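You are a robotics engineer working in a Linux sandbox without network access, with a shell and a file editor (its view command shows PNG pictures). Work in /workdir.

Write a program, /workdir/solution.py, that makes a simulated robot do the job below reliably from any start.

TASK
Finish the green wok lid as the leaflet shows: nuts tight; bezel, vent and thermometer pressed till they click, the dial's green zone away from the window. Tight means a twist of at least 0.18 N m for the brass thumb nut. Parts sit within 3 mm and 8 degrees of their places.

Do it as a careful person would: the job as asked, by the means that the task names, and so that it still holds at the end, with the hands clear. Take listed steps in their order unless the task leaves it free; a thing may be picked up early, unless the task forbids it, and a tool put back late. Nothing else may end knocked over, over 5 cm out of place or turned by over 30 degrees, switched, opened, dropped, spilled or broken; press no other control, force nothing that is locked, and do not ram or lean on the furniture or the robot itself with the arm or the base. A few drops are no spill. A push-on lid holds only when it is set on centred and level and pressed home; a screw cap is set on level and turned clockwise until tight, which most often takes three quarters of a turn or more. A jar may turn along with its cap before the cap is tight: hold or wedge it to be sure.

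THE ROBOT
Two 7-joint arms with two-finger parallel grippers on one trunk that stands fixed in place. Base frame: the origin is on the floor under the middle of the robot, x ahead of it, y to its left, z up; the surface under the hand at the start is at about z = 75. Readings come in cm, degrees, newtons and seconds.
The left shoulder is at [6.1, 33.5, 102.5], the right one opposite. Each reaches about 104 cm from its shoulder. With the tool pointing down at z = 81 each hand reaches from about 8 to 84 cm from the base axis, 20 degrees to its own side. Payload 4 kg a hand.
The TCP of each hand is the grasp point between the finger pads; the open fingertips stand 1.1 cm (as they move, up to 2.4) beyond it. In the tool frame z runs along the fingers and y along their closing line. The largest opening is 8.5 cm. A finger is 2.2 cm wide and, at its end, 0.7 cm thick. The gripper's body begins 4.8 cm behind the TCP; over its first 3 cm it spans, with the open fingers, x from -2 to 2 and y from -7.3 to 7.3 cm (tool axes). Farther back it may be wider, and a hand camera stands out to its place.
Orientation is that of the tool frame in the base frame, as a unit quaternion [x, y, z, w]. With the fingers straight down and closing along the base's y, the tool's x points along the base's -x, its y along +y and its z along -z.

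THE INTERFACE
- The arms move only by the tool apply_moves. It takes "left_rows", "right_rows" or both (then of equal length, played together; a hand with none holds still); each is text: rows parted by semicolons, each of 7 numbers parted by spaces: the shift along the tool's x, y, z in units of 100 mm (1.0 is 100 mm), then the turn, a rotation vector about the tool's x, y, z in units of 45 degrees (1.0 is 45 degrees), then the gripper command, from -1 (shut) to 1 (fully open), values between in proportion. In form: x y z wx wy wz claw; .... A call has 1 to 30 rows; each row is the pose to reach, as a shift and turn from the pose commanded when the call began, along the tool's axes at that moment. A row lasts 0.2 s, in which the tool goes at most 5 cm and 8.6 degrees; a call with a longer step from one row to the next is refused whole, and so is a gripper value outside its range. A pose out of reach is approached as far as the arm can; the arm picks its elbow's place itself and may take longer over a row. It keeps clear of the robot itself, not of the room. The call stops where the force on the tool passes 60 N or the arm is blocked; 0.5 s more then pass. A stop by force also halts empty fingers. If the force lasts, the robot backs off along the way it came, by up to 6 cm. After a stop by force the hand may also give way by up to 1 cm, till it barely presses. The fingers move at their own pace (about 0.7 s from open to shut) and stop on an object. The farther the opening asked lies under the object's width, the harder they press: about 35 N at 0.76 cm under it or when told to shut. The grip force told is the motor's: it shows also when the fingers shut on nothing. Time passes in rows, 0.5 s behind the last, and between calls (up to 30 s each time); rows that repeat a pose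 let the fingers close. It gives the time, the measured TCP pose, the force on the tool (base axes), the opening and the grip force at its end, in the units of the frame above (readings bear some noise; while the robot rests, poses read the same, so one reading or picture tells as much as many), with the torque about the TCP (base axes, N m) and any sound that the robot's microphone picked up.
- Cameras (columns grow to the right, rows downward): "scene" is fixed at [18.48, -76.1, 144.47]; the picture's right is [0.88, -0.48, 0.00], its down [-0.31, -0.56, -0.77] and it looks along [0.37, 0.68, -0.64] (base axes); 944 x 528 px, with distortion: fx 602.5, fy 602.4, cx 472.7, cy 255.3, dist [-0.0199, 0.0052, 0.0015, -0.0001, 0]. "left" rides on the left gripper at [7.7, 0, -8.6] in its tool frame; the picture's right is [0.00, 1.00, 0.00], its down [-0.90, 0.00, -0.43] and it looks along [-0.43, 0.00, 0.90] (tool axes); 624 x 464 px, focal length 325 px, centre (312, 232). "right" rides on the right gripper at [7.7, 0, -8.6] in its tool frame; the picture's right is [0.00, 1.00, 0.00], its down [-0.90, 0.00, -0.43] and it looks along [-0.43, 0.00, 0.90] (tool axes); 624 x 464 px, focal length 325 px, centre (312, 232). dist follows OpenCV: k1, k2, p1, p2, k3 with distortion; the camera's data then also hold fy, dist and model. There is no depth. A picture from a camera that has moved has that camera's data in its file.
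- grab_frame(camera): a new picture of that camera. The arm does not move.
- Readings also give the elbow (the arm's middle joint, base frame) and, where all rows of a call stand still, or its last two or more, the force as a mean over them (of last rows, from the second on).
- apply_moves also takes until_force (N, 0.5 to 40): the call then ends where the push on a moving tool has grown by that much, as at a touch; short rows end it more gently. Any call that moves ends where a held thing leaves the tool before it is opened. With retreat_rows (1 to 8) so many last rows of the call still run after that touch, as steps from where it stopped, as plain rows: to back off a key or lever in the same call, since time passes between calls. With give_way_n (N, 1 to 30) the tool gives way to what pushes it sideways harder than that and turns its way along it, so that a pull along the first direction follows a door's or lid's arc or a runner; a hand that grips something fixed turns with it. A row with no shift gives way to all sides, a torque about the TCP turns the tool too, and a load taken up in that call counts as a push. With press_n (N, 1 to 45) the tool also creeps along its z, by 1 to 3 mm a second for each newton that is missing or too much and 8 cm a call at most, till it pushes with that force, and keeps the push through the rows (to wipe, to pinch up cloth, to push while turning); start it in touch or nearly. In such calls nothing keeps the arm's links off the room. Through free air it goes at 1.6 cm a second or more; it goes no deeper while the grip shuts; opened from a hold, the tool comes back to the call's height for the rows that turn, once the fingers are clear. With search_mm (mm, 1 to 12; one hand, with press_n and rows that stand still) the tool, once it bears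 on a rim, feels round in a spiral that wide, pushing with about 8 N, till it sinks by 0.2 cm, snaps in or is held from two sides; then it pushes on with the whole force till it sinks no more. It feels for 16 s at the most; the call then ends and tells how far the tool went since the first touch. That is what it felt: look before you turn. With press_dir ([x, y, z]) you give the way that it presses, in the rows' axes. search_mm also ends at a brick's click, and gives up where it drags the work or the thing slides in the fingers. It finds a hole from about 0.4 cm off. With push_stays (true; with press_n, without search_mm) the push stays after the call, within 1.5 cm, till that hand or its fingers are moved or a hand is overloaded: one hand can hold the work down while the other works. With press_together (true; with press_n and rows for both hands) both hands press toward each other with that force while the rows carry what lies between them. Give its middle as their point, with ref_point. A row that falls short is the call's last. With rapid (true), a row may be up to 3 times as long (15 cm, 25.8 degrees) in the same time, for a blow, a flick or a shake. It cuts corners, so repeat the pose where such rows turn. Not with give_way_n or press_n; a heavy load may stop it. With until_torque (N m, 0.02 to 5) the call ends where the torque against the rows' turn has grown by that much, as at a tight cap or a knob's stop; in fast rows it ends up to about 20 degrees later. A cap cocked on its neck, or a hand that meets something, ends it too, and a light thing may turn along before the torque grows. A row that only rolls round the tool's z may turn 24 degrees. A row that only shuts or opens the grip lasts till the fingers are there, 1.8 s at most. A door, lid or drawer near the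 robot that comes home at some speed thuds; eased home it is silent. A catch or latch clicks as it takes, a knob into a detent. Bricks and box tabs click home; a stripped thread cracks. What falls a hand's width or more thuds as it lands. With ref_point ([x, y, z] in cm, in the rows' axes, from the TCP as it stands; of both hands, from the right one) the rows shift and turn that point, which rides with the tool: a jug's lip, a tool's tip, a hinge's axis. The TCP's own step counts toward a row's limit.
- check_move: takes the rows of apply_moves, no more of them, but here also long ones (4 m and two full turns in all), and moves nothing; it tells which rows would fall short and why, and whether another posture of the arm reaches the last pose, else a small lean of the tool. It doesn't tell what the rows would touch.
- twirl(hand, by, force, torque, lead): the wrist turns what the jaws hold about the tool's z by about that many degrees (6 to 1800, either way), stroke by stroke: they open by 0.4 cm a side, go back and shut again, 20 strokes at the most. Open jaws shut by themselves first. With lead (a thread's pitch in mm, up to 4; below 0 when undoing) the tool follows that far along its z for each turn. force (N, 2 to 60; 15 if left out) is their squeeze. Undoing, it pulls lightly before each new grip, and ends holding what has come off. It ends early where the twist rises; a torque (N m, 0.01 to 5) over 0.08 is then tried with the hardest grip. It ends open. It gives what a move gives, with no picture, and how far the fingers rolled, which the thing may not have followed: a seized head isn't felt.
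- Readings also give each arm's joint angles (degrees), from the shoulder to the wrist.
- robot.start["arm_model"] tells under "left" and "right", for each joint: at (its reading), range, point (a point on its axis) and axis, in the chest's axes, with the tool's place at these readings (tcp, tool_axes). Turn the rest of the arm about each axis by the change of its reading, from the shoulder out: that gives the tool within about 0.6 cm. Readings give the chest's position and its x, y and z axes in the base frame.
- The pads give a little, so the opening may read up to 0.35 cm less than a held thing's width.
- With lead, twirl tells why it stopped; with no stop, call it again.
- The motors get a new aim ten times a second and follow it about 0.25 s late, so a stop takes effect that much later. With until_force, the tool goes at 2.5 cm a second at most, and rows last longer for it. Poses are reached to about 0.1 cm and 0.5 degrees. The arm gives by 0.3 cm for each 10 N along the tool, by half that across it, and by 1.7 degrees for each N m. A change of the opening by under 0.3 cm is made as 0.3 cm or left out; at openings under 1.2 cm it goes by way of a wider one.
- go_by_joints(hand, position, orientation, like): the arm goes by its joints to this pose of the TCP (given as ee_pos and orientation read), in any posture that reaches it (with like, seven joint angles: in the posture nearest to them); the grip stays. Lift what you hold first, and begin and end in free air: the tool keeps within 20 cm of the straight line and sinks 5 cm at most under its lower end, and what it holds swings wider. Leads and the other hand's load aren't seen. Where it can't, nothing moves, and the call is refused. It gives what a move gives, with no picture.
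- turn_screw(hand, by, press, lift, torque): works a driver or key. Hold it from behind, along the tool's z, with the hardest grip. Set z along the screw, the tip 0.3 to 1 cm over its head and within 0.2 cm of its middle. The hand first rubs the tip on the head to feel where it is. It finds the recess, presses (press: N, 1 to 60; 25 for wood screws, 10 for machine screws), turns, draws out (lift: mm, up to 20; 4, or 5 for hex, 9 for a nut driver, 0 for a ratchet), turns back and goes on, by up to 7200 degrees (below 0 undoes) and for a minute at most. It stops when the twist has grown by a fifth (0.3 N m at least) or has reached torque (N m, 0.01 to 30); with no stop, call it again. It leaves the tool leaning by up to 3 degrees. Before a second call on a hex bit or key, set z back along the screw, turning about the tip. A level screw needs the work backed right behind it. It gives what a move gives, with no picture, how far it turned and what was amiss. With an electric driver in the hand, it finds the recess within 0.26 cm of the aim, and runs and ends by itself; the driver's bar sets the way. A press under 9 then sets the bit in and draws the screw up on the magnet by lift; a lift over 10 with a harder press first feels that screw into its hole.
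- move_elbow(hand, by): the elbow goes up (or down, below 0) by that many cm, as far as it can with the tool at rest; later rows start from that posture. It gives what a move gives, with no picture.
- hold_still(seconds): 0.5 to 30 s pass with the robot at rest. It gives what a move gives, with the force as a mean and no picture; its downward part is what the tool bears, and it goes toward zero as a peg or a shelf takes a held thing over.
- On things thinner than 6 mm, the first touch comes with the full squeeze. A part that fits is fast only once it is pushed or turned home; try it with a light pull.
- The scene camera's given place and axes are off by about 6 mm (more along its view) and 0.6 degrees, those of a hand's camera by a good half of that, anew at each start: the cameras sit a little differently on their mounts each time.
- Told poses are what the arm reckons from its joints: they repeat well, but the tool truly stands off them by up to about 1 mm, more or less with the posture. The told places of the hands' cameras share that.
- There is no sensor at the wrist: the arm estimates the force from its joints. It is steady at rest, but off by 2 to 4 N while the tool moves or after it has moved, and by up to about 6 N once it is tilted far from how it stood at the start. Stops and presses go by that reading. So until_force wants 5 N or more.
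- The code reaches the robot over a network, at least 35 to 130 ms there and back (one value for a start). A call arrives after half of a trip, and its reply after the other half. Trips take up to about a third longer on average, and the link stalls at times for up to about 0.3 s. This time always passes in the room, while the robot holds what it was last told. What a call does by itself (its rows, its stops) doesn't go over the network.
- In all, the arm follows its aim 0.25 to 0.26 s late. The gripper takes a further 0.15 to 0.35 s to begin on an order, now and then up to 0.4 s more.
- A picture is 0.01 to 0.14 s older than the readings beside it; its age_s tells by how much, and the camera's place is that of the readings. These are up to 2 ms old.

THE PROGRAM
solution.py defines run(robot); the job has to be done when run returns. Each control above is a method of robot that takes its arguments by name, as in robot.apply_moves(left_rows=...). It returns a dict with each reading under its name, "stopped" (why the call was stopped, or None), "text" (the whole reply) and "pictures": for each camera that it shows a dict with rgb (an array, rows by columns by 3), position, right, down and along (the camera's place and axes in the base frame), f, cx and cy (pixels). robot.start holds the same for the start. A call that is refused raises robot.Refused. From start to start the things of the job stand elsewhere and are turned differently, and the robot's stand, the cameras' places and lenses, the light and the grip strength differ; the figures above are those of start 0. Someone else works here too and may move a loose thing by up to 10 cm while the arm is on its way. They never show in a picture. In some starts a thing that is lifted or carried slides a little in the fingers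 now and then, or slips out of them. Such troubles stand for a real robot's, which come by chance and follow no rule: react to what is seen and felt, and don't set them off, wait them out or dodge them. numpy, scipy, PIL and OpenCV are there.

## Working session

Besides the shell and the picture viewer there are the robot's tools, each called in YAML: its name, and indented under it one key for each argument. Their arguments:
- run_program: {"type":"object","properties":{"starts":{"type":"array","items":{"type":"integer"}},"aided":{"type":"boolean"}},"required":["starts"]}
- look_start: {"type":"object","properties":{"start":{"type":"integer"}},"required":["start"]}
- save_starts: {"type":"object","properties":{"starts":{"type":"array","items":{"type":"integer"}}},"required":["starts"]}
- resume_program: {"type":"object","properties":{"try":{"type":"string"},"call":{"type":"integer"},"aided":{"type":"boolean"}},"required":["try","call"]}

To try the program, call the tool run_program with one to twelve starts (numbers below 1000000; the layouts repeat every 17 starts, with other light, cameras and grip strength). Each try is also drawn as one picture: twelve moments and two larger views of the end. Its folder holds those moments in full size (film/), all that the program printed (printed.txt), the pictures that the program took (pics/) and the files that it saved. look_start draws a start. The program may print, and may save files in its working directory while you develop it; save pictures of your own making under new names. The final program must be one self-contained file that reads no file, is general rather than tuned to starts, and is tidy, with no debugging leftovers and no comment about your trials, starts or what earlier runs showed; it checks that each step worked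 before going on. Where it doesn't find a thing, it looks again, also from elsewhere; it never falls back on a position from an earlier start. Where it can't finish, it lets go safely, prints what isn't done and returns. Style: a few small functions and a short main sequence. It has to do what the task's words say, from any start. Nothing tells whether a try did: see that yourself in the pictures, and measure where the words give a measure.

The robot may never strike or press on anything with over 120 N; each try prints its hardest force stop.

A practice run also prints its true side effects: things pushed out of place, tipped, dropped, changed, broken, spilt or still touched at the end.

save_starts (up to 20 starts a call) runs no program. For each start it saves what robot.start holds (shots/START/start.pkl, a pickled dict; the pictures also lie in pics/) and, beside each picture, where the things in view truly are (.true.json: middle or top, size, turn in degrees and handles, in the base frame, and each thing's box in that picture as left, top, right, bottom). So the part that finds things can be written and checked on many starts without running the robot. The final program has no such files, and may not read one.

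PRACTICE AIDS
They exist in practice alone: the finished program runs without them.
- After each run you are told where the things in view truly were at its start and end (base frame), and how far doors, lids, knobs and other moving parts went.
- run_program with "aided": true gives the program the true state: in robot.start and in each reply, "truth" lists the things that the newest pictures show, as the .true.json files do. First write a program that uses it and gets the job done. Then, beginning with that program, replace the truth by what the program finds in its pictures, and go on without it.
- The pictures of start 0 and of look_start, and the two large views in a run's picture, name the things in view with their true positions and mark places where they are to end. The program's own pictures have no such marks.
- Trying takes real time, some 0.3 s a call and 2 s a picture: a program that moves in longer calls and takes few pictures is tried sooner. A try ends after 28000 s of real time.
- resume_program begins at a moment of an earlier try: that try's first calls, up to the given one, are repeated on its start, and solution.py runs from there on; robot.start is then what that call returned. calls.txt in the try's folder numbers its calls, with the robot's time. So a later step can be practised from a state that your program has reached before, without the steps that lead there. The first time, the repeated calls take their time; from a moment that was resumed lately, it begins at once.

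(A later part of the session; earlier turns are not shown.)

```bash
cd /workdir; ls; ls src; wc -l src/*; cat build.sh
```

```text
__pycache__
build.sh
dev
lg
lgx
pics
runs
shots
solution.py
src
src_old1
src_old2
start0
v
a_geom.py
b_shapes.py
c_camera.py
d_room.py
e_arm.py
f_plan.py
g_sight.py
h_bench.py
i_work.py
   88 src/a_geom.py
  224 src/b_shapes.py
  178 src/c_camera.py
   53 src/d_room.py
  169 src/e_arm.py
  176 src/f_plan.py
  201 src/g_sight.py
  140 src/h_bench.py
  388 src/i_work.py
 1617 total
#!/bin/bash
# build.sh [dev files...] : without arguments builds the final program
cd /workdir
if [ $# -eq 0 ]; then cat src/[a-z]_*.py | grep -v '#D$' > solution.py; else cat src/[a-z]_*.py "$@" > solution.py; fi
python3 -m py_compile solution.py && wc -l solution.py
```

```bash
cd /workdir; cat src/e_arm.py src/f_plan.py
```

```text
# ---------------------------------------------------------------- the arms

UPPER_ARM, FOREARM, WRIST_TO_TCP = 42.1, 31.4, 30.95
EASY_REACH, FULL_REACH = 72.0, 73.2
STIFFNESS = 12.0    # newtons for each cm that the hand is held back
TRAVEL_HEIGHT = TABLE + STUD_TOP + 1.5


def between(start, goal, swing, stride=4.5):
    """Poses from one to the other, the tool swinging by so many degrees about the vertical."""
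    rest = Rotation.from_matrix(start[:3, :3].T @ turn(UP, -swing) @ goal[:3, :3]).as_rotvec()
    way = goal[:3, 3] - start[:3, 3]
    count = int(max(np.linalg.norm(way) / stride, np.hypot(swing, np.degrees(np.linalg.norm(rest))) / 7.5)) + 1
    return np.array([pose(start[:3, 3] + share * way,
                          turn(UP, share * swing) @ start[:3, :3] @ Rotation.from_rotvec(share * rest).as_matrix())
                     for share in np.arange(1, count + 1) / count])


class Arm:
    def __init__(self, robot, side):
        self.robot, self.side, self.readings = robot, side, robot.start
        self.sign = 1 if side == 'left' else -1
        chest = pose(robot.start['chest position'], np.transpose(robot.start['chest axes']))
        self.shoulder = apply(chest, robot.start['arm_model'][side]['point'][1])
        self.width = FULL_OPENING
        self.mount = calibrate(robot.start['pictures'][side], self.opening)[0]
        self.load, self.locked = None, 0

    def reading(self, name):
        return np.array(self.readings[f'{self.side}_{name}'], float)

    @property
    def tool(self):
        return pose(self.reading('ee_pos'), Rotation.from_quat(self.reading('orientation')).as_matrix())

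    @property
    def opening(self):
        return float(self.reading('opening'))

    def look(self):
        picture = self.robot.grab_frame(camera=self.side)['pictures'][self.side]
        held = [Thing(self.load.name, self.tool @ self.load.held)] if self.load else []
        return View(picture, self.tool, self.mount, self.opening, held)

    def to_wrist(self, tools):
        return tools[:, :3, 3] - WRIST_TO_TCP * tools[:, :3, 2] - self.shoulder

    def posture(self, tools):
        """With the elbow up: the wrist's distance, the upper arm's slope, the wrist's bend and the tool's roll."""
        wrist = self.to_wrist(tools)
        reach, along = np.linalg.norm(wrist, axis=1, keepdims=True), unit(wrist)
        foot = (UPPER_ARM ** 2 - FOREARM ** 2 + reach ** 2) / (2 * reach)
        elbow = foot * along + np.sqrt(np.maximum(UPPER_ARM ** 2 - foot ** 2, 0)) * unit(UP - along * along[:, 2:])
        hinge = np.cross(wrist - elbow, tools[:, :3, 2])
        roll = np.degrees(np.arctan2(*[np.sum(hinge * -tools[:, :3, axis], axis=1) for axis in (0, 1)]))
        slope = angle_between(elbow, UP) * np.sign(np.sum(elbow[:, :2] * wrist[:, :2], axis=1))
        return reach[:, 0], slope, angle_between(wrist - elbow, tools[:, :3, 2]), roll

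    def strain(self, tools):
        """How awkward these poses are for the arm; infinite where it can't take them."""
        reach, slope, bend, roll = self.posture(tools)
        limits = [(reach, 69, FULL_REACH), (-reach, -38, -28), (-slope, -22, -6), (-bend, -35, -18), (bend, 100, 112),
                  (np.abs(roll), 100, 150)]
        shares = np.array([np.maximum(value - easy, 0) / (most - easy) for value, easy, most in limits])
        return np.where(shares.max(axis=0) > 1, np.inf, 4 * (shares ** 2).sum(axis=0))

    def within_reach(self, tools):
        """The poses, drawn toward the shoulder where they are too far from it."""
        wrist, tools = self.to_wrist(tools), tools.copy()
        excess = np.hypot(*wrist[:, :2].T) - np.sqrt(EASY_REACH ** 2 - wrist[:, 2] ** 2)
        tools[:, :2, 3] -= np.maximum(excess, 0)[:, None] * unit(wrist[:, :2])
        return tools

    def call(self, control, **arguments):
        """Runs a control, counts the parts that it hears click in or out, and tells why it stopped."""
        try:
            self.readings = getattr(self.robot, control)(**arguments)
        except self.robot.Refused as refusal:
            raise Setback(f'{control} was refused: {refusal}') from refusal
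        heard = self.readings['text'].partition('heard:')[2].partition('\n')[0]
        self.locked += heard.count('snap') - heard.count('pop')
        if self.load and self.opening < self.load.width - 0.55:
            name, self.load = self.load.name, None
            raise Setback(f'the {name} has left the fingers')
        return self.readings['stopped']

    def play(self, tools, **options):
        """Moves through up to 30 poses. Tells why it stopped."""
        steps = inverse(self.tool) @ tools
        rows = np.c_[steps[:, :3, 3] / 10, Rotation.from_matrix(steps[:, :3, :3]).as_rotvec(degrees=True) / 45,
                     np.full(len(steps), np.clip(2 * self.width / FULL_OPENING - 1, -1, 1))]
        text = ';'.join(' '.join(f'{value:.5f}' for value in row) for row in rows)
        return self.call('apply_moves', **{f'{self.side}_rows': text}, **options)

    def follow(self, tools):
        """Moves through poses in free air."""
        for leg in np.array_split(tools, len(tools) // 30 + 1):
            stopped = self.play(leg)
            if (not stopped or 'left the tool' in stopped) and 0.5 < np.linalg.norm((self.tool - leg[-1])[:3, 3]) < 5:
                stopped = self.play(between(self.tool, leg[-1], 0, 2))
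            if stopped or np.linalg.norm((self.tool - leg[-1])[:3, 3]) > 1:
                raise Setback(f'the {self.side} arm did not get through: {stopped or "it fell short"}')

    def settle(self, goal):
        """Goes to a pose nearby, and corrects what is left over."""
        for _ in range(3):
            self.follow(np.concatenate([between(self.tool, goal, 0, 1.5), [goal] * 2]))
            if distance(self.tool, goal) < 0.07:
                break

    def lower(self, by, force=7, stride=0.3):
        """Goes straight down until it has gone so far or touches."""
        self.play(between(self.tool, shifted(self.tool, -by * UP), 0, max(stride, by / 29)), until_force=force)

    def push(self, by, force):
        """Pushes something down that may give by so much."""
        self.lower(by + 0.4 + force / STIFFNESS, force, 0.1)

    def rise(self, by):
        self.follow(self.within_reach(between(self.tool, shifted(self.tool, by * UP), 0, 2)))

    def open_to(self, width):
        self.width = np.clip(width, 0, FULL_OPENING)
        self.play(np.array([self.tool]))

    def twirl(self, by, torque):
        """Screws on what is between the fingers, and ends with them open. Tells why it stopped."""
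        stopped = self.call('twirl', hand=self.side, by=by, force=15, torque=torque, lead=1.0)
        self.width = self.opening
        return stopped

    def swing_to(self, goal):
        """The way across to a pose, swinging to the side that keeps the wrist's roll within its range."""
        def final_roll(way):
            rolls = np.r_[self.sign * self.reading('joint angles')[6], self.posture(way)[3]]
            return abs(np.unwrap(rolls, period=360)[-1])

        swing = wrapped(tool_yaw(goal) - tool_yaw(self.tool))
        ways = [between(self.tool, goal, angle, 4) for angle in (swing, swing - np.copysign(360, swing))]
        return ways[1] if final_roll(ways[0]) > 180 > final_roll(ways[1]) else ways[0]

    def travel(self, goal, relief):
        """Goes up as far as the things on the way ask for, across, and down to a pose."""
        start, way = self.tool, self.swing_to(goal)
        points = hand_points(round(max(self.width, self.opening), 1))
        if self.load:
            points = np.vstack([points, apply(self.load.held, self.load.shape.points)])
        lowest = (way[:, 2, :3] @ points.T).min(axis=1)
        clear = way[:, 2, 3] + relief.lift_needed(self.within_reach(way), points)[:, -1]
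        way[:, 2, 3] = np.maximum(way[:, 2, 3], max(clear.max(), TRAVEL_HEIGHT - lowest.min()))
        top = shifted(start, max(way[0, 2, 3] - start[2, 3], 0) * UP)
        way = np.concatenate([between(start, top, 0, 3), way, between(way[-1], goal, 0, 3), [goal]])
        self.follow(self.within_reach(way))

    @property
    def home(self):
        x, y, _ = self.shoulder
        return pose([x + 38, y + 20 * self.sign, TABLE + 23], tool_axes(180 + 28 * self.sign))

    def park(self, relief):
        if distance(self.tool, self.home) > 3:
            self.travel(self.home, relief)

    def unwind(self):
        """Goes home by its joints, in the posture that the plans count on."""
        self.call('go_by_joints', hand=self.side, position=self.home[:3, 3].tolist(), like=[-28, 25, 0, 85, 0, 70, 0],
                  orientation=Rotation.from_matrix(self.home[:3, :3]).as_quat().tolist())


# ---------------------------------------------------------------- choosing a grip

CLEARANCE, SQUEEZE = 1.0, 0.8
STEEPEST = 62.0


@dataclass
class Load:
    """A part in the fingers: its pose in the tool frame, its width between them and how often it would not go in."""
    name: str
    held: np.ndarray
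    width: float
    misses: int = 0

    def shape(self):
        free = SHAPES[self.name]
        return Solid(np.minimum(free.profile, [free.radius - KINDS[self.name].squash, np.inf]), free.core, free.marks)


@dataclass
class Goal:
    """The poses that a part may be given. If it is keyed, only the first is right and the others are its spins."""
    poses: np.ndarray
    step: Step = None
    keyed: bool = False
    lean: float = STEEPEST
    drop: float = 0.2


@dataclass
class Plan:
    """The tool's poses for taking a part and for setting it, and how far above its goal it has to be let go."""
    cost: float
    arm: Arm
    load: Load
    goal: Goal
    place: np.ndarray
    drop: float
    pick: np.ndarray = None
    part: Thing = None


def cheapest(plans):
    return min((plan for plan in plans if plan and np.isfinite(plan.cost)), key=lambda plan: plan.cost, default=None)


@functools.cache
def grips(name):
    """The ways to hold a part across its axis, each with a cost for how little of it the pads cover."""
    shape, kind, found = SHAPES[name], KINDS[name], []
    heights = np.arange(0.01, shape.height, 0.02)
    radii = shape.CELL * np.array([np.flatnonzero(shape.section[int(h / shape.CELL) + 1]).max() for h in heights])
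    offsets = (0, -0.6, 0.6, -2.5, 2.5) if shape.long else (0,) if kind.wall else (0, -0.35, 0.35, -0.7, 0.7)
    depths = -0.1, 0.05, 0.15, 0.3, 0.45, 0.65, 0.9
    for lean, offset, depth in itertools.product(range(-180, 180, 10), offsets, depths):
        axes, along, off = tool_axes(0, lean).T, offset * shape.long, offset * (not shape.long)
        x, _, z = (np.outer(heights - kind.grip_height, axes[:, 2]) + [off, 0, -depth]).T
        radius = radii[(np.abs(x) < PAD_HALF_WIDTH + 0.2) & (z < 0.15)].max(initial=0)
        covered = 0.02 * np.sum((np.abs(x) < PAD_HALF_WIDTH - 0.2) & (z < 0) & (radii > radius - 0.09))
        if covered < 0.19 or radius < np.interp(kind.grip_height, heights, radii) - 0.1:
            continue
        width = kind.wall or 2 * (radius + shape.core[1])
        cost = 8 * (1.3 - min(covered / min(0.8, 0.7 * shape.height), 1) - min(depth + 0.15, 0.3)) + 2 * abs(offset)
        rolls = [roll for roll in (0, -5, 5, -9, 9, -13, 13) if not roll or (shape.long and depth > abs(roll) / 35)]
        for side, roll in itertools.product((-1, 1) if kind.wall else (0,), rolls):
            middle = [off, side * (shape.radius - width / 2), fingertip(width) - depth]
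            rolled = axes @ turn([1, 0, 0], roll)
            held = pose(middle - rolled @ [along, 0, kind.grip_height], rolled)
            found.append((cost + abs(roll) / 2, Load(name, held, width)))
    return found


def spins(shape, first=0):
    """The turns about its axis that leave a part's outline as it is."""
    return np.array([pose(axes=turn(UP, first + angle)) for angle in range(0, 360, 180 if shape.long else 10)])


def leans(tools):
    return 180 - tilt(tools)


def rate(arm, relief, load, tools, goal=None):
    """The cost of having the hand at each of these poses, and how far above each it has to stay."""
    rise = goal.step.depth + 0.5 if goal and goal.step else 0
    costs = np.maximum(arm.strain(tools), arm.strain(shifted(tools, rise * UP)))
    costs += (leans(tools) / 28) ** 2 + leans(tools) / 20
    costs[(leans(tools) > (goal.lean + 2 if goal else STEEPEST)) | (np.abs(tools[:, 2, 1]) > 0.3)] = np.inf
    if goal and not goal.step:    # a part that lies on its side is best taken up again with its top toward the robot
        costs += 8 * (1 + tools[:, 0, :3] @ load.held[:3, 2])
    lifts, able = np.zeros(len(tools)), np.isfinite(costs)
    if able.any():
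        needed = np.maximum(*[relief.lift_needed(tools[able], hand_points(round(load.width + extra, 1)))
                              for extra in (0, CLEARANCE)])
        lifts[able] = np.maximum(needed[:, 0], 0)
        cramped = (needed[:, 1:3] > lifts[able, None] + 0.11) @ [4, 1.5] + 0.5 * (needed[:, 3] > lifts[able] + 2.1)
        costs[able] += np.where(needed[:, 0] > (goal.drop if goal else 0), np.inf, cramped + 2 * lifts[able])
    return costs, lifts


def suits(load, goal):
    """A part that is to be screwed on has to lie on the axis of the wrist."""
    return goal.lean > 0 or (abs(load.held[0, 3]) < 0.2 and tilt(load.held) > 176)


def plan_place(arm, relief, load, goal):
    """The easiest way for an arm to bring a load to its goal."""
    held = load.held
    if not goal.keyed and not load.shape.long:
        held = held @ pose(axes=turn(UP, heading(held[1, :2]) - 90))
    places = goal.poses[:1 if goal.keyed else None] @ inverse(held)
    costs, lifts = rate(arm, relief, load, places, replace(goal, lean=goal.lean + 3, drop=goal.drop + 0.25))
    costs += np.abs(arm.posture(places)[3] - arm.posture(arm.tool[None])[3]) / 200
    best = costs.argmin()
    return Plan(costs[best] if suits(load, goal) else np.inf, arm, load, goal, places[best], lifts[best])


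def plan_move(arms, relief, part, goal):
    """The easiest way for one arm to take a part from where it is to its goal, or None."""
    lying = 3 < tilt(part.where) < 177 and not part.shape.long
    turns = spins(part.shape, heading(part.where[2, :2]) if lying else 0)
    options, best = [], None
    for cost, load in grips(part.name):
        least = [leans(poses @ inverse(load.held)).min() for poses in (part.where @ turns, goal.poses)]
        if least[0] <= STEEPEST and least[1] <= goal.lean + 2 and suits(load, goal):
            options.append((cost + sum(least) / 20, cost, load))
    for (least, cost, load), arm in itertools.product(sorted(options, key=lambda option: option[0]), arms):
        if best and least > best.cost:
            break
        picks = part.where @ turns @ inverse(load.held)
        pick_costs = rate(arm, relief, load, picks)[0]
        if not np.isfinite(pick_costs).any():
            continue
        places = (goal.poses[0] @ turns if goal.keyed else goal.poses) @ inverse(load.held)
        place_costs, lifts = rate(arm, relief, load, places, goal)
        rolls = np.abs(arm.posture(picks)[3][:, None] - arm.posture(places)[3])
        costs = cost + pick_costs[:, None] + place_costs + rolls / 200
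        if goal.keyed:
            costs[~np.eye(len(costs), dtype=bool)] = np.inf
        i, j = np.unravel_index(costs.argmin(), costs.shape)
        taken = Load(part.name, inverse(picks[i]) @ part.where, load.width)
        best = cheapest([best, Plan(costs[i, j], arm, taken, goal, places[j], lifts[j], picks[i], part)])
    return best


def seat_goal(step, lid):
    kind = KINDS[step.name]
    return Goal(step.on(lid) @ spins(SHAPES[step.name]), step, step.name == 'thermometer', kind.lean, kind.drop)


def table_goal(name, rest, relief):
    """The part lying at this tilt on one of the roomiest spots of the table that both arms reach."""
    shape, poses = SHAPES[name], []
    spots = level_grid([50, 0, TABLE], (12, 30), 0.5)
    room = 0.5 * cv2.distanceTransform(np.uint8(relief.under(spots)[..., 2] <= TABLE), cv2.DIST_L2, 5)
    worth = np.minimum(room, shape.span + 7) - np.linalg.norm(spots - [47, 0, TABLE], axis=-1) / 10
    worth[room < shape.span + 1] = -np.inf
    while len(poses) < 4 * 36 and np.isfinite(worth.max()):
        spot = spots[np.unravel_index(worth.argmax(), worth.shape)]
        worth[np.linalg.norm(spots - spot, axis=-1) < 10] = -np.inf
        for angle, flip in zip(range(0, 360, 10), itertools.cycle((0, 180))):
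            poses.append(resting(shape, turn(UP, angle) @ turn([0, 1, 0], rest) @ turn(UP, flip), spot, relief))
    return Goal(np.array(poses or [pose([0, 0, 0])]))


def goals(step, lid, relief, tilted):
    """Where a part that is tilted so far may go next: onto the lid, else where it can be taken in a better way."""
    yield seat_goal(step, lid)
    if step.name == 'thermometer':
        loosely = replace(step, seat=step.entry - 1)
        yield replace(seat_goal(loosely, lid), keyed=False)
    for rest in KINDS[step.name].rests[step.name in ('thermometer', 'valve'):]:
        if rest < tilted + 20:
            yield table_goal(step.name, rest, relief)
```

```bash
cd /workdir; cat src/h_bench.py src/i_work.py
```

```text
# ---------------------------------------------------------------- keeping track of the table

LOOKOUTS = [(50, 38, 0), (50, 10, 0), (68, 16, 25), (68, 40, 25)]


class Bench:
    """The arms and what is known of the table: the lid with what is mounted on it, the fixtures and the loose parts."""

    def __init__(self, robot):
        self.arms = [Arm(robot, side) for side in ('left', 'right')]
        self.lid, self.fixtures, self.parts, self.done, self.tours = None, {}, [], [], 0

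    @property
    def holder(self):
        return next((arm for arm in self.arms if arm.load), None)

    @property
    def wanted(self):
        return [step.name for step in STEPS if step not in self.done]

    @property
    def assembly(self):
        return Group(*SHAPES['lid'].members, *[(SHAPES[step.name], (*step.spot, step.seat)) for step in self.done])

    @property
    def flat_lid(self):
        return pose([*self.lid.where[:2, 3], TABLE], turn(UP, heading(self.lid.where[:3, 0])))

    @property
    def ground(self):
        return Relief([self.lid, self.fixtures['board']])

    def things(self, but=None):
        return [thing for thing in (self.lid, *self.fixtures.values(), *self.parts) if thing and thing is not but]

    def relief(self, but=None):
        return Relief(self.things(but))

    def tick_off(self, step):
        self.done.append(step)
        self.lid.shape = self.assembly
        self.parts = [part for part in self.parts if distance(part.where, step.on(self.lid)) > 1]

    def go(self, arm, tool):
        """Takes one arm to a pose, once the other is out of its way."""
        relief = self.relief()
        for other in self.arms:
            if other is not arm:
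                other.park(relief)
        arm.travel(tool, relief)

    def park(self):
        for arm in self.arms:
            try:
                arm.park(self.relief())
            except Setback:
                arm.unwind()

    def tour(self):
        """Pictures of the whole table, each time from other places than the last."""
        back, inward = np.array([(0, 0), (3, -6), (4, 7)][self.tours % 3])
        self.tours += 1
        views = []
        for arm, (x, y, pitch) in itertools.product(self.arms, LOOKOUTS):
            arm.width = arm.width if arm.load else FULL_OPENING
            self.go(arm, pose([x - back, (y - inward) * arm.sign, TABLE + 26], tool_axes(180, pitch)))
            views.append(arm.look())
        return views

    def survey(self):
        """Finds everything afresh."""
        views = self.tour()
        last_seen = [self.flat_lid] if self.lid else []
        lid = fitted_all_round(find_patch('lid', 'green', views, (0,)), self.assembly, views, 10, last_seen)
        board = fitted_all_round(find_patch('board', 'pine', views, range(0, 180, 10)), SHAPES['board'], views, 180)
        note('survey lid %.2f' % lid.score, fmt(lid.where), 'board %.2f' % board.score, fmt(board.where))  #D
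        if lid.score < BARELY_MET:
            raise Setback('the lid is not made out')
        self.lid, self.parts = lid, []
        self.fixtures.update(board=board, leaflet=find_patch('leaflet', 'print', views, range(-10, 11, 2)))
        self.find_loose_parts(views)

    def find_loose_parts(self, views):
        """Keeps the clearest finds of each kind, as many as are still to be mounted."""
        wanted, ground = self.wanted, self.ground
        if self.holder:
            wanted.remove(self.holder.load.name)
        mounted = [Thing(step.name, step.on(self.lid)) for step in self.done]
        found = [part for name in dict.fromkeys(wanted) for part in find_parts(name, views, ground, self.things())]
        for part in sorted(found, key=lambda part: -part.score):
            alike = [other for other in mounted if KINDS[other.name].colour == KINDS[part.name].colour]
            taken = any(other.covers(part.middle) or part.covers(other.middle) for other in self.parts)
            taken |= any(other.covers(part.middle) for other in alike)
            if part.score > FAINT: note('   ', part.name, '%.2f' % part.score, fmt(part.where), 'sure' * bool(part.sure), 'x' * bool(taken or part.name not in wanted))  #D
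            if part.score > FAINT and part.name in wanted and not taken:
                wanted.remove(part.name)
                self.parts.append(part)
                if part.name == 'shield' and part.score > SURE and part.where[2, 3] > TABLE + 1:
                    self.fixtures.setdefault('stand', Thing('stand', part.where))

    def views_of(self, point):
        """Two close pictures of a point, from different sides."""
        aims = itertools.product(range(0, 360, 15), (-25, 0, 25))
        tools = np.array([pose(point, tool_axes(*aim)) @ pose([0.5, 0, -8.5]) for aim in aims])
        lifts = np.maximum(self.relief().lift_needed(tools, hand_points(FULL_OPENING))[:, -1], 0)
        tools[:, 2, 3] += lifts
        rays = (tools @ MOUNT)[:, :3, 2]
        costs = np.array([arm.strain(tools) + lifts + distance(arm.tool, tools[0]) / 100 for arm in self.arms])
        costs = costs[:, :, None] + costs[:, None] + np.abs(angle_between(rays[:, None], rays) - 65) / 8
        index, *pair = np.unravel_index(costs.argmin(), costs.shape)
        if not np.isfinite(costs.min()):
            raise Setback('it is out of reach')
        arm, views = self.arms[index], []
        arm.width = FULL_OPENING
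        for tool in tools[pair]:
            self.go(arm, tool)
            views.append(arm.look())
        return views

    def scrutinise(self, part):
        """Makes sure from nearby where a part is and how it lies."""
        views = self.views_of(part.middle)
        self.parts.remove(part)
        seen = best_reading(part.name, part.middle, heading(part.where[:3, 0]), views, self.ground, self.things())
        if seen.score < SURE:
            seen = max(seen, propped(seen, views, self.ground, self.things()), key=lambda found: found.score)
        note('scrutinised', part.name, '%.2f' % seen.score, fmt(seen.where), 'tilt %.0f' % tilt(seen.where), seen.sure)  #D
        if seen.score < RECOGNISED:
            raise Setback(f'the {part.name} is not where it seemed to be')
        self.parts.append(replace(seen, sure=True))

    def follow_lid(self, views, others=()):
        """Measures the lid again, since it slides a little under the work."""
        where, met = fit_from_round_about(self.lid.shape, self.flat_lid, views, [0.4, 0.4, 0.15, 0.2, 0.2, 1.5], others)
        note('lid met %.2f' % met, fmt(where))  #D
        if met < BARELY_MET:
            raise Setback('the lid is not where it was')
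        self.lid.where = where


# ---------------------------------------------------------------- taking a part

def sighted(bench, arm, part):
    """The part, measured once more from where the hand is."""
    others = bench.things(but=part)
    near = Surroundings(part.name, part.middle, [arm.look()], others)
    guesses = part.where, near.match(part.where).where
    fits = [refined(where, near, others, loose=3 < tilt(where) < 177) for where in guesses]
    seen = max(fits, key=lambda found: found.score)
    note('sighted %.2f' % seen.score, seen.where[:3, 3] - part.where[:3, 3], fmt(seen.where))  #D
    if seen.score < RECOGNISED or distance(seen.where, part.where) > 1:
        raise Setback(f'the {part.name} is not where it was')
    return seen


def inspect_load(arm):
    """Measures how the part sits in the fingers, where it may have slid or tipped. Gives the picture."""
    load, view = arm.load, arm.look()
    axis = view.tool[:3, :3] @ load.held[:3, 2]
    across = unit(np.cross(view.tool[:3, 1], axis))
    roll = 4 if load.shape.long or KINDS[load.name].wall else 0.5
    slack = [0.25, 0.03, 0.12, roll, 3, 4 if load.name == 'thermometer' else 0.3]
    tips, view.held, fits = pose([0, 0, fingertip(load.width) - 0.4]), [], []
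    for x, z, pitch in itertools.product((0, -0.4, 0.4), (0, 0.4), (0, -12, 12)):
        guess = view.tool @ tips @ pose([x, 0, z], turn([0, 1, 0], pitch)) @ inverse(tips) @ load.held
        where, met = fit(load.shape, guess, [view], slack, (5, 4, 3, 2, 2), np.c_[across, np.cross(axis, across), axis])
        fits.append(Thing(load.name, where, met + 0.2 * (not fits)))
        if fits[0].score > WELL_MET + 0.2:
            break
    view.held = [max(fits, key=lambda part: part.score)]
    old = load.held  #D
    load.held = inverse(view.tool) @ view.held[0].where
    note('held', load.name, 'met %.2f' % (fits[0].score - .2), 'best %d %.2f' % (fits.index(view.held[0]), max([0] + [f.score for f in fits[1:]])), 'moved', load.held[:3, 3] - old[:3, 3], Rotation.from_matrix(load.held[:3, :3] @ old[:3, :3].T).as_rotvec(degrees=True), 'w', arm.opening)  #D
    return view


def pick(bench, plan):
    arm, load = plan.arm, plan.load
    arm.width = load.width + CLEARANCE
    bench.go(arm, shifted(plan.pick, 4.5 * UP))
    part = sighted(bench, arm, plan.part)
    tool = part.where @ inverse(load.held)
    if angle_between(tool[:3, 1], plan.pick[:3, 1]) > 15:
        raise Setback(f'the {part.name} has been turned')
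    arm.settle(shifted(tool, 2 * UP))
    arm.lower(arm.tool[2, 3] - tool[2, 3])
    if arm.tool[2, 3] > tool[2, 3] + 0.4:
        raise Setback(f'something is in the way of the {part.name}')
    arm.open_to(0 if KINDS[load.name].locks else load.width - SQUEEZE)
    if abs(arm.opening - load.width) > 0.5:
        arm.open_to(max(arm.opening, load.width) + CLEARANCE)
        raise Setback(f'the fingers did not get the {part.name}')
    load.held[[0, 2], 3] = (inverse(arm.tool) @ part.where)[[0, 2], 3]
    arm.load = load
    bench.parts.remove(plan.part)
    arm.rise(4)
    inspect_load(arm)


def plan_fetch(bench, step):
    """The easiest way to take one of the parts that a step needs, straight to the lid if that can be done."""
    parts = [part for part in bench.parts if part.name == step.name]
    plans = []
    for part in parts:
        relief = bench.relief(but=part)
        ways = (plan_move(bench.arms, relief, part, goal) for goal in goals(step, bench.lid, relief, tilt(part.where)))
        plan = next(filter(None, ways), None)
        if plan:
            plans.append(replace(plan, cost=plan.cost + 50 * (plan.goal.step is not step) + 100 * (part.score < SURE)))
    if not plans:
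        raise Setback(f'the {step.name} cannot be taken' if parts else f'the {step.name} is not to be seen')
    return cheapest(plans)


def fetch(bench, step):
    plan = plan_fetch(bench, step)
    while not plan.part.sure:
        bench.scrutinise(plan.part)
        plan = plan_fetch(bench, step)
    note('===== fetch', step.name, plan.arm.side, 'cost %.1f' % plan.cost, 'from', fmt(plan.part.where), 'held', fmt(plan.load.held), 'leans %.0f %.0f' % (leans(plan.pick), leans(plan.place)))  #D
    pick(bench, plan)
    return plan.arm


# ---------------------------------------------------------------- setting it

TWISTS = 0.22, 0.28    # N m, for the nuts
PUSHES = 33, 40        # N, for the parts that click
MOST_MISSES = 2        # a part that would not go in so often is taken anew


def route(bench, arm, step):
    """Where the part in the fingers goes: onto the lid if it is held well for that, else onto the table."""
    relief, load = bench.relief(), arm.load
    options = [goal for goal in goals(step, bench.lid, relief, 360) if not goal.step or load.misses < MOST_MISSES]
    options.append(replace(table_goal(load.name, 180 - tilt(load.held), relief), drop=1.5))
    plan = next(filter(None, (cheapest([plan_place(arm, relief, load, goal)]) for goal in options)), None)
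    if not plan:
        raise Setback(f'there is no room for the {load.name}')
    note('route', 'seat' if plan.goal.step is step else 'hole' if plan.goal.step else 'table', 'cost %.1f drop %.2f lean %.0f' % (plan.cost, plan.drop, leans(plan.place)))  #D
    return plan


def release(arm):
    """Lets go. Gives the part as it was left."""
    load, arm.load = arm.load, None
    part = Thing(load.name, arm.tool @ load.held, SURE)
    arm.open_to(load.width + CLEARANCE)
    return part


def set_down(bench, plan):
    arm, where = plan.arm, plan.place @ plan.load.held
    bench.go(arm, shifted(plan.place, (plan.drop + 3) * UP))
    inspect_load(arm)
    arm.settle(shifted(where @ inverse(arm.load.held), (plan.drop + 1) * UP))
    arm.lower(1.3, stride=0.15)
    bench.parts.append(release(arm))
    arm.rise(4)


def seating_pose(bench, plan):
    """The tool's pose that has the load on its seat, by the latest measurements of both."""
    held = plan.arm.load.held
    seat, planned = levelled(plan.goal.step.on(bench.lid)), levelled(plan.place @ held)
    if plan.load.shape.long:
        seat = seat @ pose(axes=turn(UP, 180 * (seat[:3, 0] @ planned[:3, 0] < 0)))
    elif not plan.goal.keyed:
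        seat[:3, :3] = planned[:3, :3]
    return seat @ inverse(held)


def line_up(bench, plan):
    """Brings the load to just above its place. Gives the tool's pose that seats it, or None if it has slid too far."""
    arm, step = plan.arm, plan.goal.step
    high = max(step.entry + 3.3, STUD_TOP + 1) - step.seat
    bench.go(arm, shifted(plan.place, high * UP) @ pose([0, 3 * plan.load.shape.long, 0]))
    for above in 1.4, 0.4:
        view = inspect_load(arm)
        if above > 1 or not plan.load.shape.long:
            bench.follow_lid([view])
        tool = seating_pose(bench, plan)
        if angle_between(tool[:3, 2], plan.place[:3, 2]) > 7 or not suits(arm.load, plan.goal):
            return None
        arm.settle(shifted(tool, (step.depth + above) * UP))
    return tool


def enter(plan, tool):
    """Lowers the load, and feels for the way on wherever it bears on a rim. Tells whether it went in."""
    arm, step = plan.arm, plan.goal.step
    enough = plan.drop + KINDS[step.name].proud

    def left():
        return arm.tool[2, 3] - tool[2, 3]

    arm.lower(left() - plan.drop + 0.2)
    note('after lower: left %.2f' % left(), 'lateral', (arm.tool - tool)[:2, 3])  #D
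    for _ in range(2):
        if left() > enough:
            arm.play(np.array([arm.tool] * 5), press_n=10, search_mm=3, press_dir=(-UP @ arm.tool[:3, :3]).tolist())
            note('after search: left %.2f' % left(), 'lateral', (arm.tool - tool)[:2, 3])  #D
        if left() < enough + 0.3:
            return True
    return left() < step.depth - 1.5


def tighten(arm):
    """Screws down the nut between the fingers. The hardest twist is a short one, lest the lid turn along."""
    for _ in range(6):
        stopped = arm.twirl(720, TWISTS[0])
        if stopped:
            arm.locked = int('torque' in stopped)
            break
    if arm.locked > 0:
        arm.twirl(20, TWISTS[1])


def insert(bench, plan, step):
    """Sets the load on the lid, and pushes or screws it home if that is its own place. Tells whether it is there."""
    arm, load = plan.arm, plan.load
    tool = line_up(bench, plan)
    if tool is None or not enter(plan, tool):
        load.misses += 1
        arm.rise(3)
        return False
    if step.name == 'nut':
        arm.load = None
        tighten(arm)
    else:
        if KINDS[step.name].locks and plan.goal.step is step:
            arm.push(arm.tool[2, 3] - tool[2, 3], PUSHES[0])
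            note('after push: left %.2f' % (arm.tool - tool)[2, 3], arm.locked > 0)  #D
        release(arm)
    arm.rise(load.shape.height + 3)
    return True


# ---------------------------------------------------------------- making sure that it is home

def seen_in_place(bench, step, views):
    """The part as it shows on its seat, or above it and perhaps cocked."""
    bench.follow_lid(views, [Thing(step.name, step.on(bench.lid))])
    shape, seat, dial = SHAPES[step.name], step.on(bench.lid), step.name == 'thermometer'
    found = []
    for tips in [np.eye(3)], [turn(turn(UP, angle)[0], 11) for angle in range(0, 360, 45)]:
        for gap, tip in itertools.product(np.arange(0, step.depth + 0.4, 0.3), tips):
            pivot = min(step.depth, gap + shape.height / 2)
            where = seat @ pose(pivot * UP, tip) @ pose((gap - pivot) * UP)
            where, met = fit(shape, dial_turned(where, views) if dial else where, views,
                             [0.06, 0.06, 0.15, 3, 3, 5 if dial else 0.3], others=[bench.lid])
            found.append(Thing(step.name, where, met - 0.02 * gap))
        part = max(found, key=lambda part: part.score)
        if part.score > 0.55:
            break
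    colour = Surroundings(step.name, part.middle, views, [bench.lid]).match(part.where, 0).score
    note('in place? met %.2f colour %.2f' % (part.score, colour), fmt(inverse(seat) @ part.where), len(found), np.array([f.score for f in found[:8]]))  #D
    return replace(part, score=part.score + colour, sure=True)


def empty_hand_over(bench, step, gap, width, depth, pitches=range(-30, 31, 10)):
    """Brings an empty hand over a part on the lid, to take it so deep below its top. Gives the plan for that."""
    goal, relief, plans = replace(seat_goal(step, bench.lid), keyed=False), bench.relief(), []
    for arm, pitch in itertools.product(bench.arms, pitches):
        lowest_edge = pose([-0.7 * np.sign(pitch), 0, fingertip(width)], tool_axes(0, pitch).T)
        as_if_held = Load(step.name, lowest_edge @ pose((depth - SHAPES[step.name].height) * UP), width)
        plan = plan_place(arm, relief, as_if_held, goal)
        plans.append(replace(plan, cost=plan.cost + distance(arm.tool, plan.place) / 10))
    plan = cheapest(plans)
    if not plan:
        raise Setback(f'the hand does not get at the {step.name}')
    note('empty hand', plan.arm.side, 'cost %.1f' % plan.cost, 'lean %.0f' % (180 - tilt(plan.place)))  #D
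    plan.arm.width = width
    bench.go(plan.arm, shifted(plan.place, (gap + depth + 3) * UP))
    plan.arm.settle(shifted(plan.place, (gap + depth + 0.5) * UP))
    return plan


def drive_home(bench, step, gap, force):
    """Screws a nut down further, or pushes any other part with the fingertips. Gives a picture, and the gap it felt."""
    radius, felt = SHAPES[step.name].radius, np.inf
    if step.name == 'nut':
        arm = empty_hand_over(bench, step, gap, 2 * radius + CLEARANCE, 0.85, [0]).arm
        arm.lower(1.35)
        tighten(arm)
    else:
        width = 1.2 if step.spot in STUDS else 2 * radius - 1.5 if step.name in ('seal', 'bezel') else 0
        plan = empty_hand_over(bench, step, gap, width, 0)
        arm = plan.arm
        arm.push(gap + 0.5, force if KINDS[step.name].locks else force / 3)
        felt = arm.tool[2, 3] - plan.place[2, 3]
        note('felt %.2f' % felt)  #D
    arm.rise(4)
    arm.open_to(2 * radius + CLEARANCE)
    return arm.look(), felt


def turn_dial(bench, step, gap, by):
    """Takes the thermometer by its rim and turns it where it stands. Gives a picture."""
    width, seat = 2 * SHAPES[step.name].radius, step.on(bench.lid)
    arm = empty_hand_over(bench, step, gap, width + CLEARANCE, 0.8).arm
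    arm.lower(1.3)
    arm.open_to(width - SQUEEZE)
    turns = [seat @ pose(axes=turn(UP, angle)) @ inverse(seat) for angle in np.linspace(0, np.clip(by, -20, 20), 8)]
    arm.play(np.array(turns + turns[-1:]) @ arm.tool, until_torque=0.5)
    arm.open_to(width + CLEARANCE)
    arm.rise(4)
    return arm.look()


def secure(bench, step, views):
    """Checks a part on the lid and helps it home. Tells whether it is; if not, it counts as loose again."""
    felt, locks, forces = np.inf, KINDS[step.name].locks, list(PUSHES)
    for _ in range(6):
        part = seen_in_place(bench, step, views)
        if part.score < FAINT:
            raise Setback(f'the {step.name} is not on its place')
        off = inverse(step.on(bench.lid)) @ part.where
        gap, twist = max(off[2, 3], 0), heading(off[:3, 0]) * (step.name == 'thermometer')
        locked = sum(arm.locked for arm in bench.arms) > 0
        down = abs(felt) < 0.3 or (gap < 0.3 + 0.3 * (locked and step.name != 'nut') and tilt(off) < 6)
        if down and (locked or not locks) and abs(twist) < 5:
            return True
        if not forces or (step.name == 'thermometer' and gap > 1.4 and (abs(twist) > 5 or tilt(off) > 6)):
            break
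        if abs(twist) > 3:
            views = [turn_dial(bench, step, gap, -twist)]
        else:
            *views, felt = drive_home(bench, step, gap, forces.pop(0))
    bench.parts = [other for other in bench.parts if distance(other.where, part.where) > 1] + [part]
    return False


def draw_lid_nearer(bench, step):
    """A nut is turned with the tool upright. Where no arm reaches that far, the lid is slid nearer by its bar."""
    tool = pose(step.on(bench.lid)[:3, 3] + 4 * UP, tool_axes(0))
    excess = min(arm.posture(tool[None])[0][0] for arm in bench.arms) - EASY_REACH
    if excess > 0:
        bar = next(done for done in bench.done if done.name == 'bar')
        width, way = 2.8, [-min(excess + 1.2, 3.5), 0, 0]
        arm = empty_hand_over(bench, bar, 0, width + CLEARANCE, 1).arm
        arm.lower(1.5)
        arm.open_to(width - SQUEEZE)
        arm.follow(between(arm.tool, shifted(arm.tool, way), 0, 0.3))
        arm.open_to(width + CLEARANCE)
        arm.rise(5)
        bench.lid.where = shifted(bench.lid.where, way)
        bench.follow_lid([arm.look()])


# ---------------------------------------------------------------- the job

MOST_MOVES = 12


def advance(bench, step):
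    """Takes a step's part one move further. Tells whether it is home."""
    if step.name == 'nut' and not bench.holder:
        draw_lid_nearer(bench, step)
    arm = bench.holder or fetch(bench, step)
    plan = route(bench, arm, step)
    if not plan.goal.step:
        set_down(bench, plan)
        return False
    return insert(bench, plan, step) and secure(bench, step, [arm.look()])


def take_stock(bench, step):
    """Looks at everything afresh. If the step's part is not on the table, tells whether it is home on the lid."""
    bench.park()
    bench.survey()
    seat = step.on(bench.lid)
    loose = [part for part in bench.parts
             if part.name == step.name and part.score > SURE and distance(part.where, seat) > 1.4]
    if bench.holder or len(loose) >= bench.wanted.count(step.name):
        return False
    views = bench.views_of(apply(seat, SHAPES[step.name].middle))
    return seen_in_place(bench, step, views).score > FAINT and secure(bench, step, views)


def mount(bench, step):
    """Gets one part home, in as many moves as it takes. Tells whether it did."""
    move = advance if bench.lid else take_stock
    for arm in bench.arms:
        arm.locked = 0
    for _ in range(MOST_MOVES):
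        try:
            if move(bench, step):
                bench.tick_off(step)
                note('DONE', step.name)  #D
                return True
            move = advance
        except Setback as setback:
            print(f'{step.name}: {setback}')
            note('SETBACK', step.name, setback)  #D
            move = take_stock
    return False


def let_go(bench, step):
    """Sets down what is still held: on a free spot if the hand gets there, else on whatever is below it."""
    arm = bench.holder
    if arm:
        arm.load.misses = MOST_MISSES
        try:
            set_down(bench, route(bench, arm, step))
        except Setback as setback:
            print(f'{step.name}: {setback}')
    if bench.holder:
        arm.lower(arm.tool[2, 3] - TABLE)
        release(arm)


def run(robot):
    bench = Bench(robot)
    try:
        for arm in bench.arms:
            arm.unwind()
        for step in STEPS:
            if not mount(bench, step):
                let_go(bench, step)
                break
        bench.park()
    except Setback as setback:
        print(f'Stopped, as {setback}.')
    print('Not done: ' + ', '.join(bench.wanted) if bench.wanted else 'The lid is finished.')
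```

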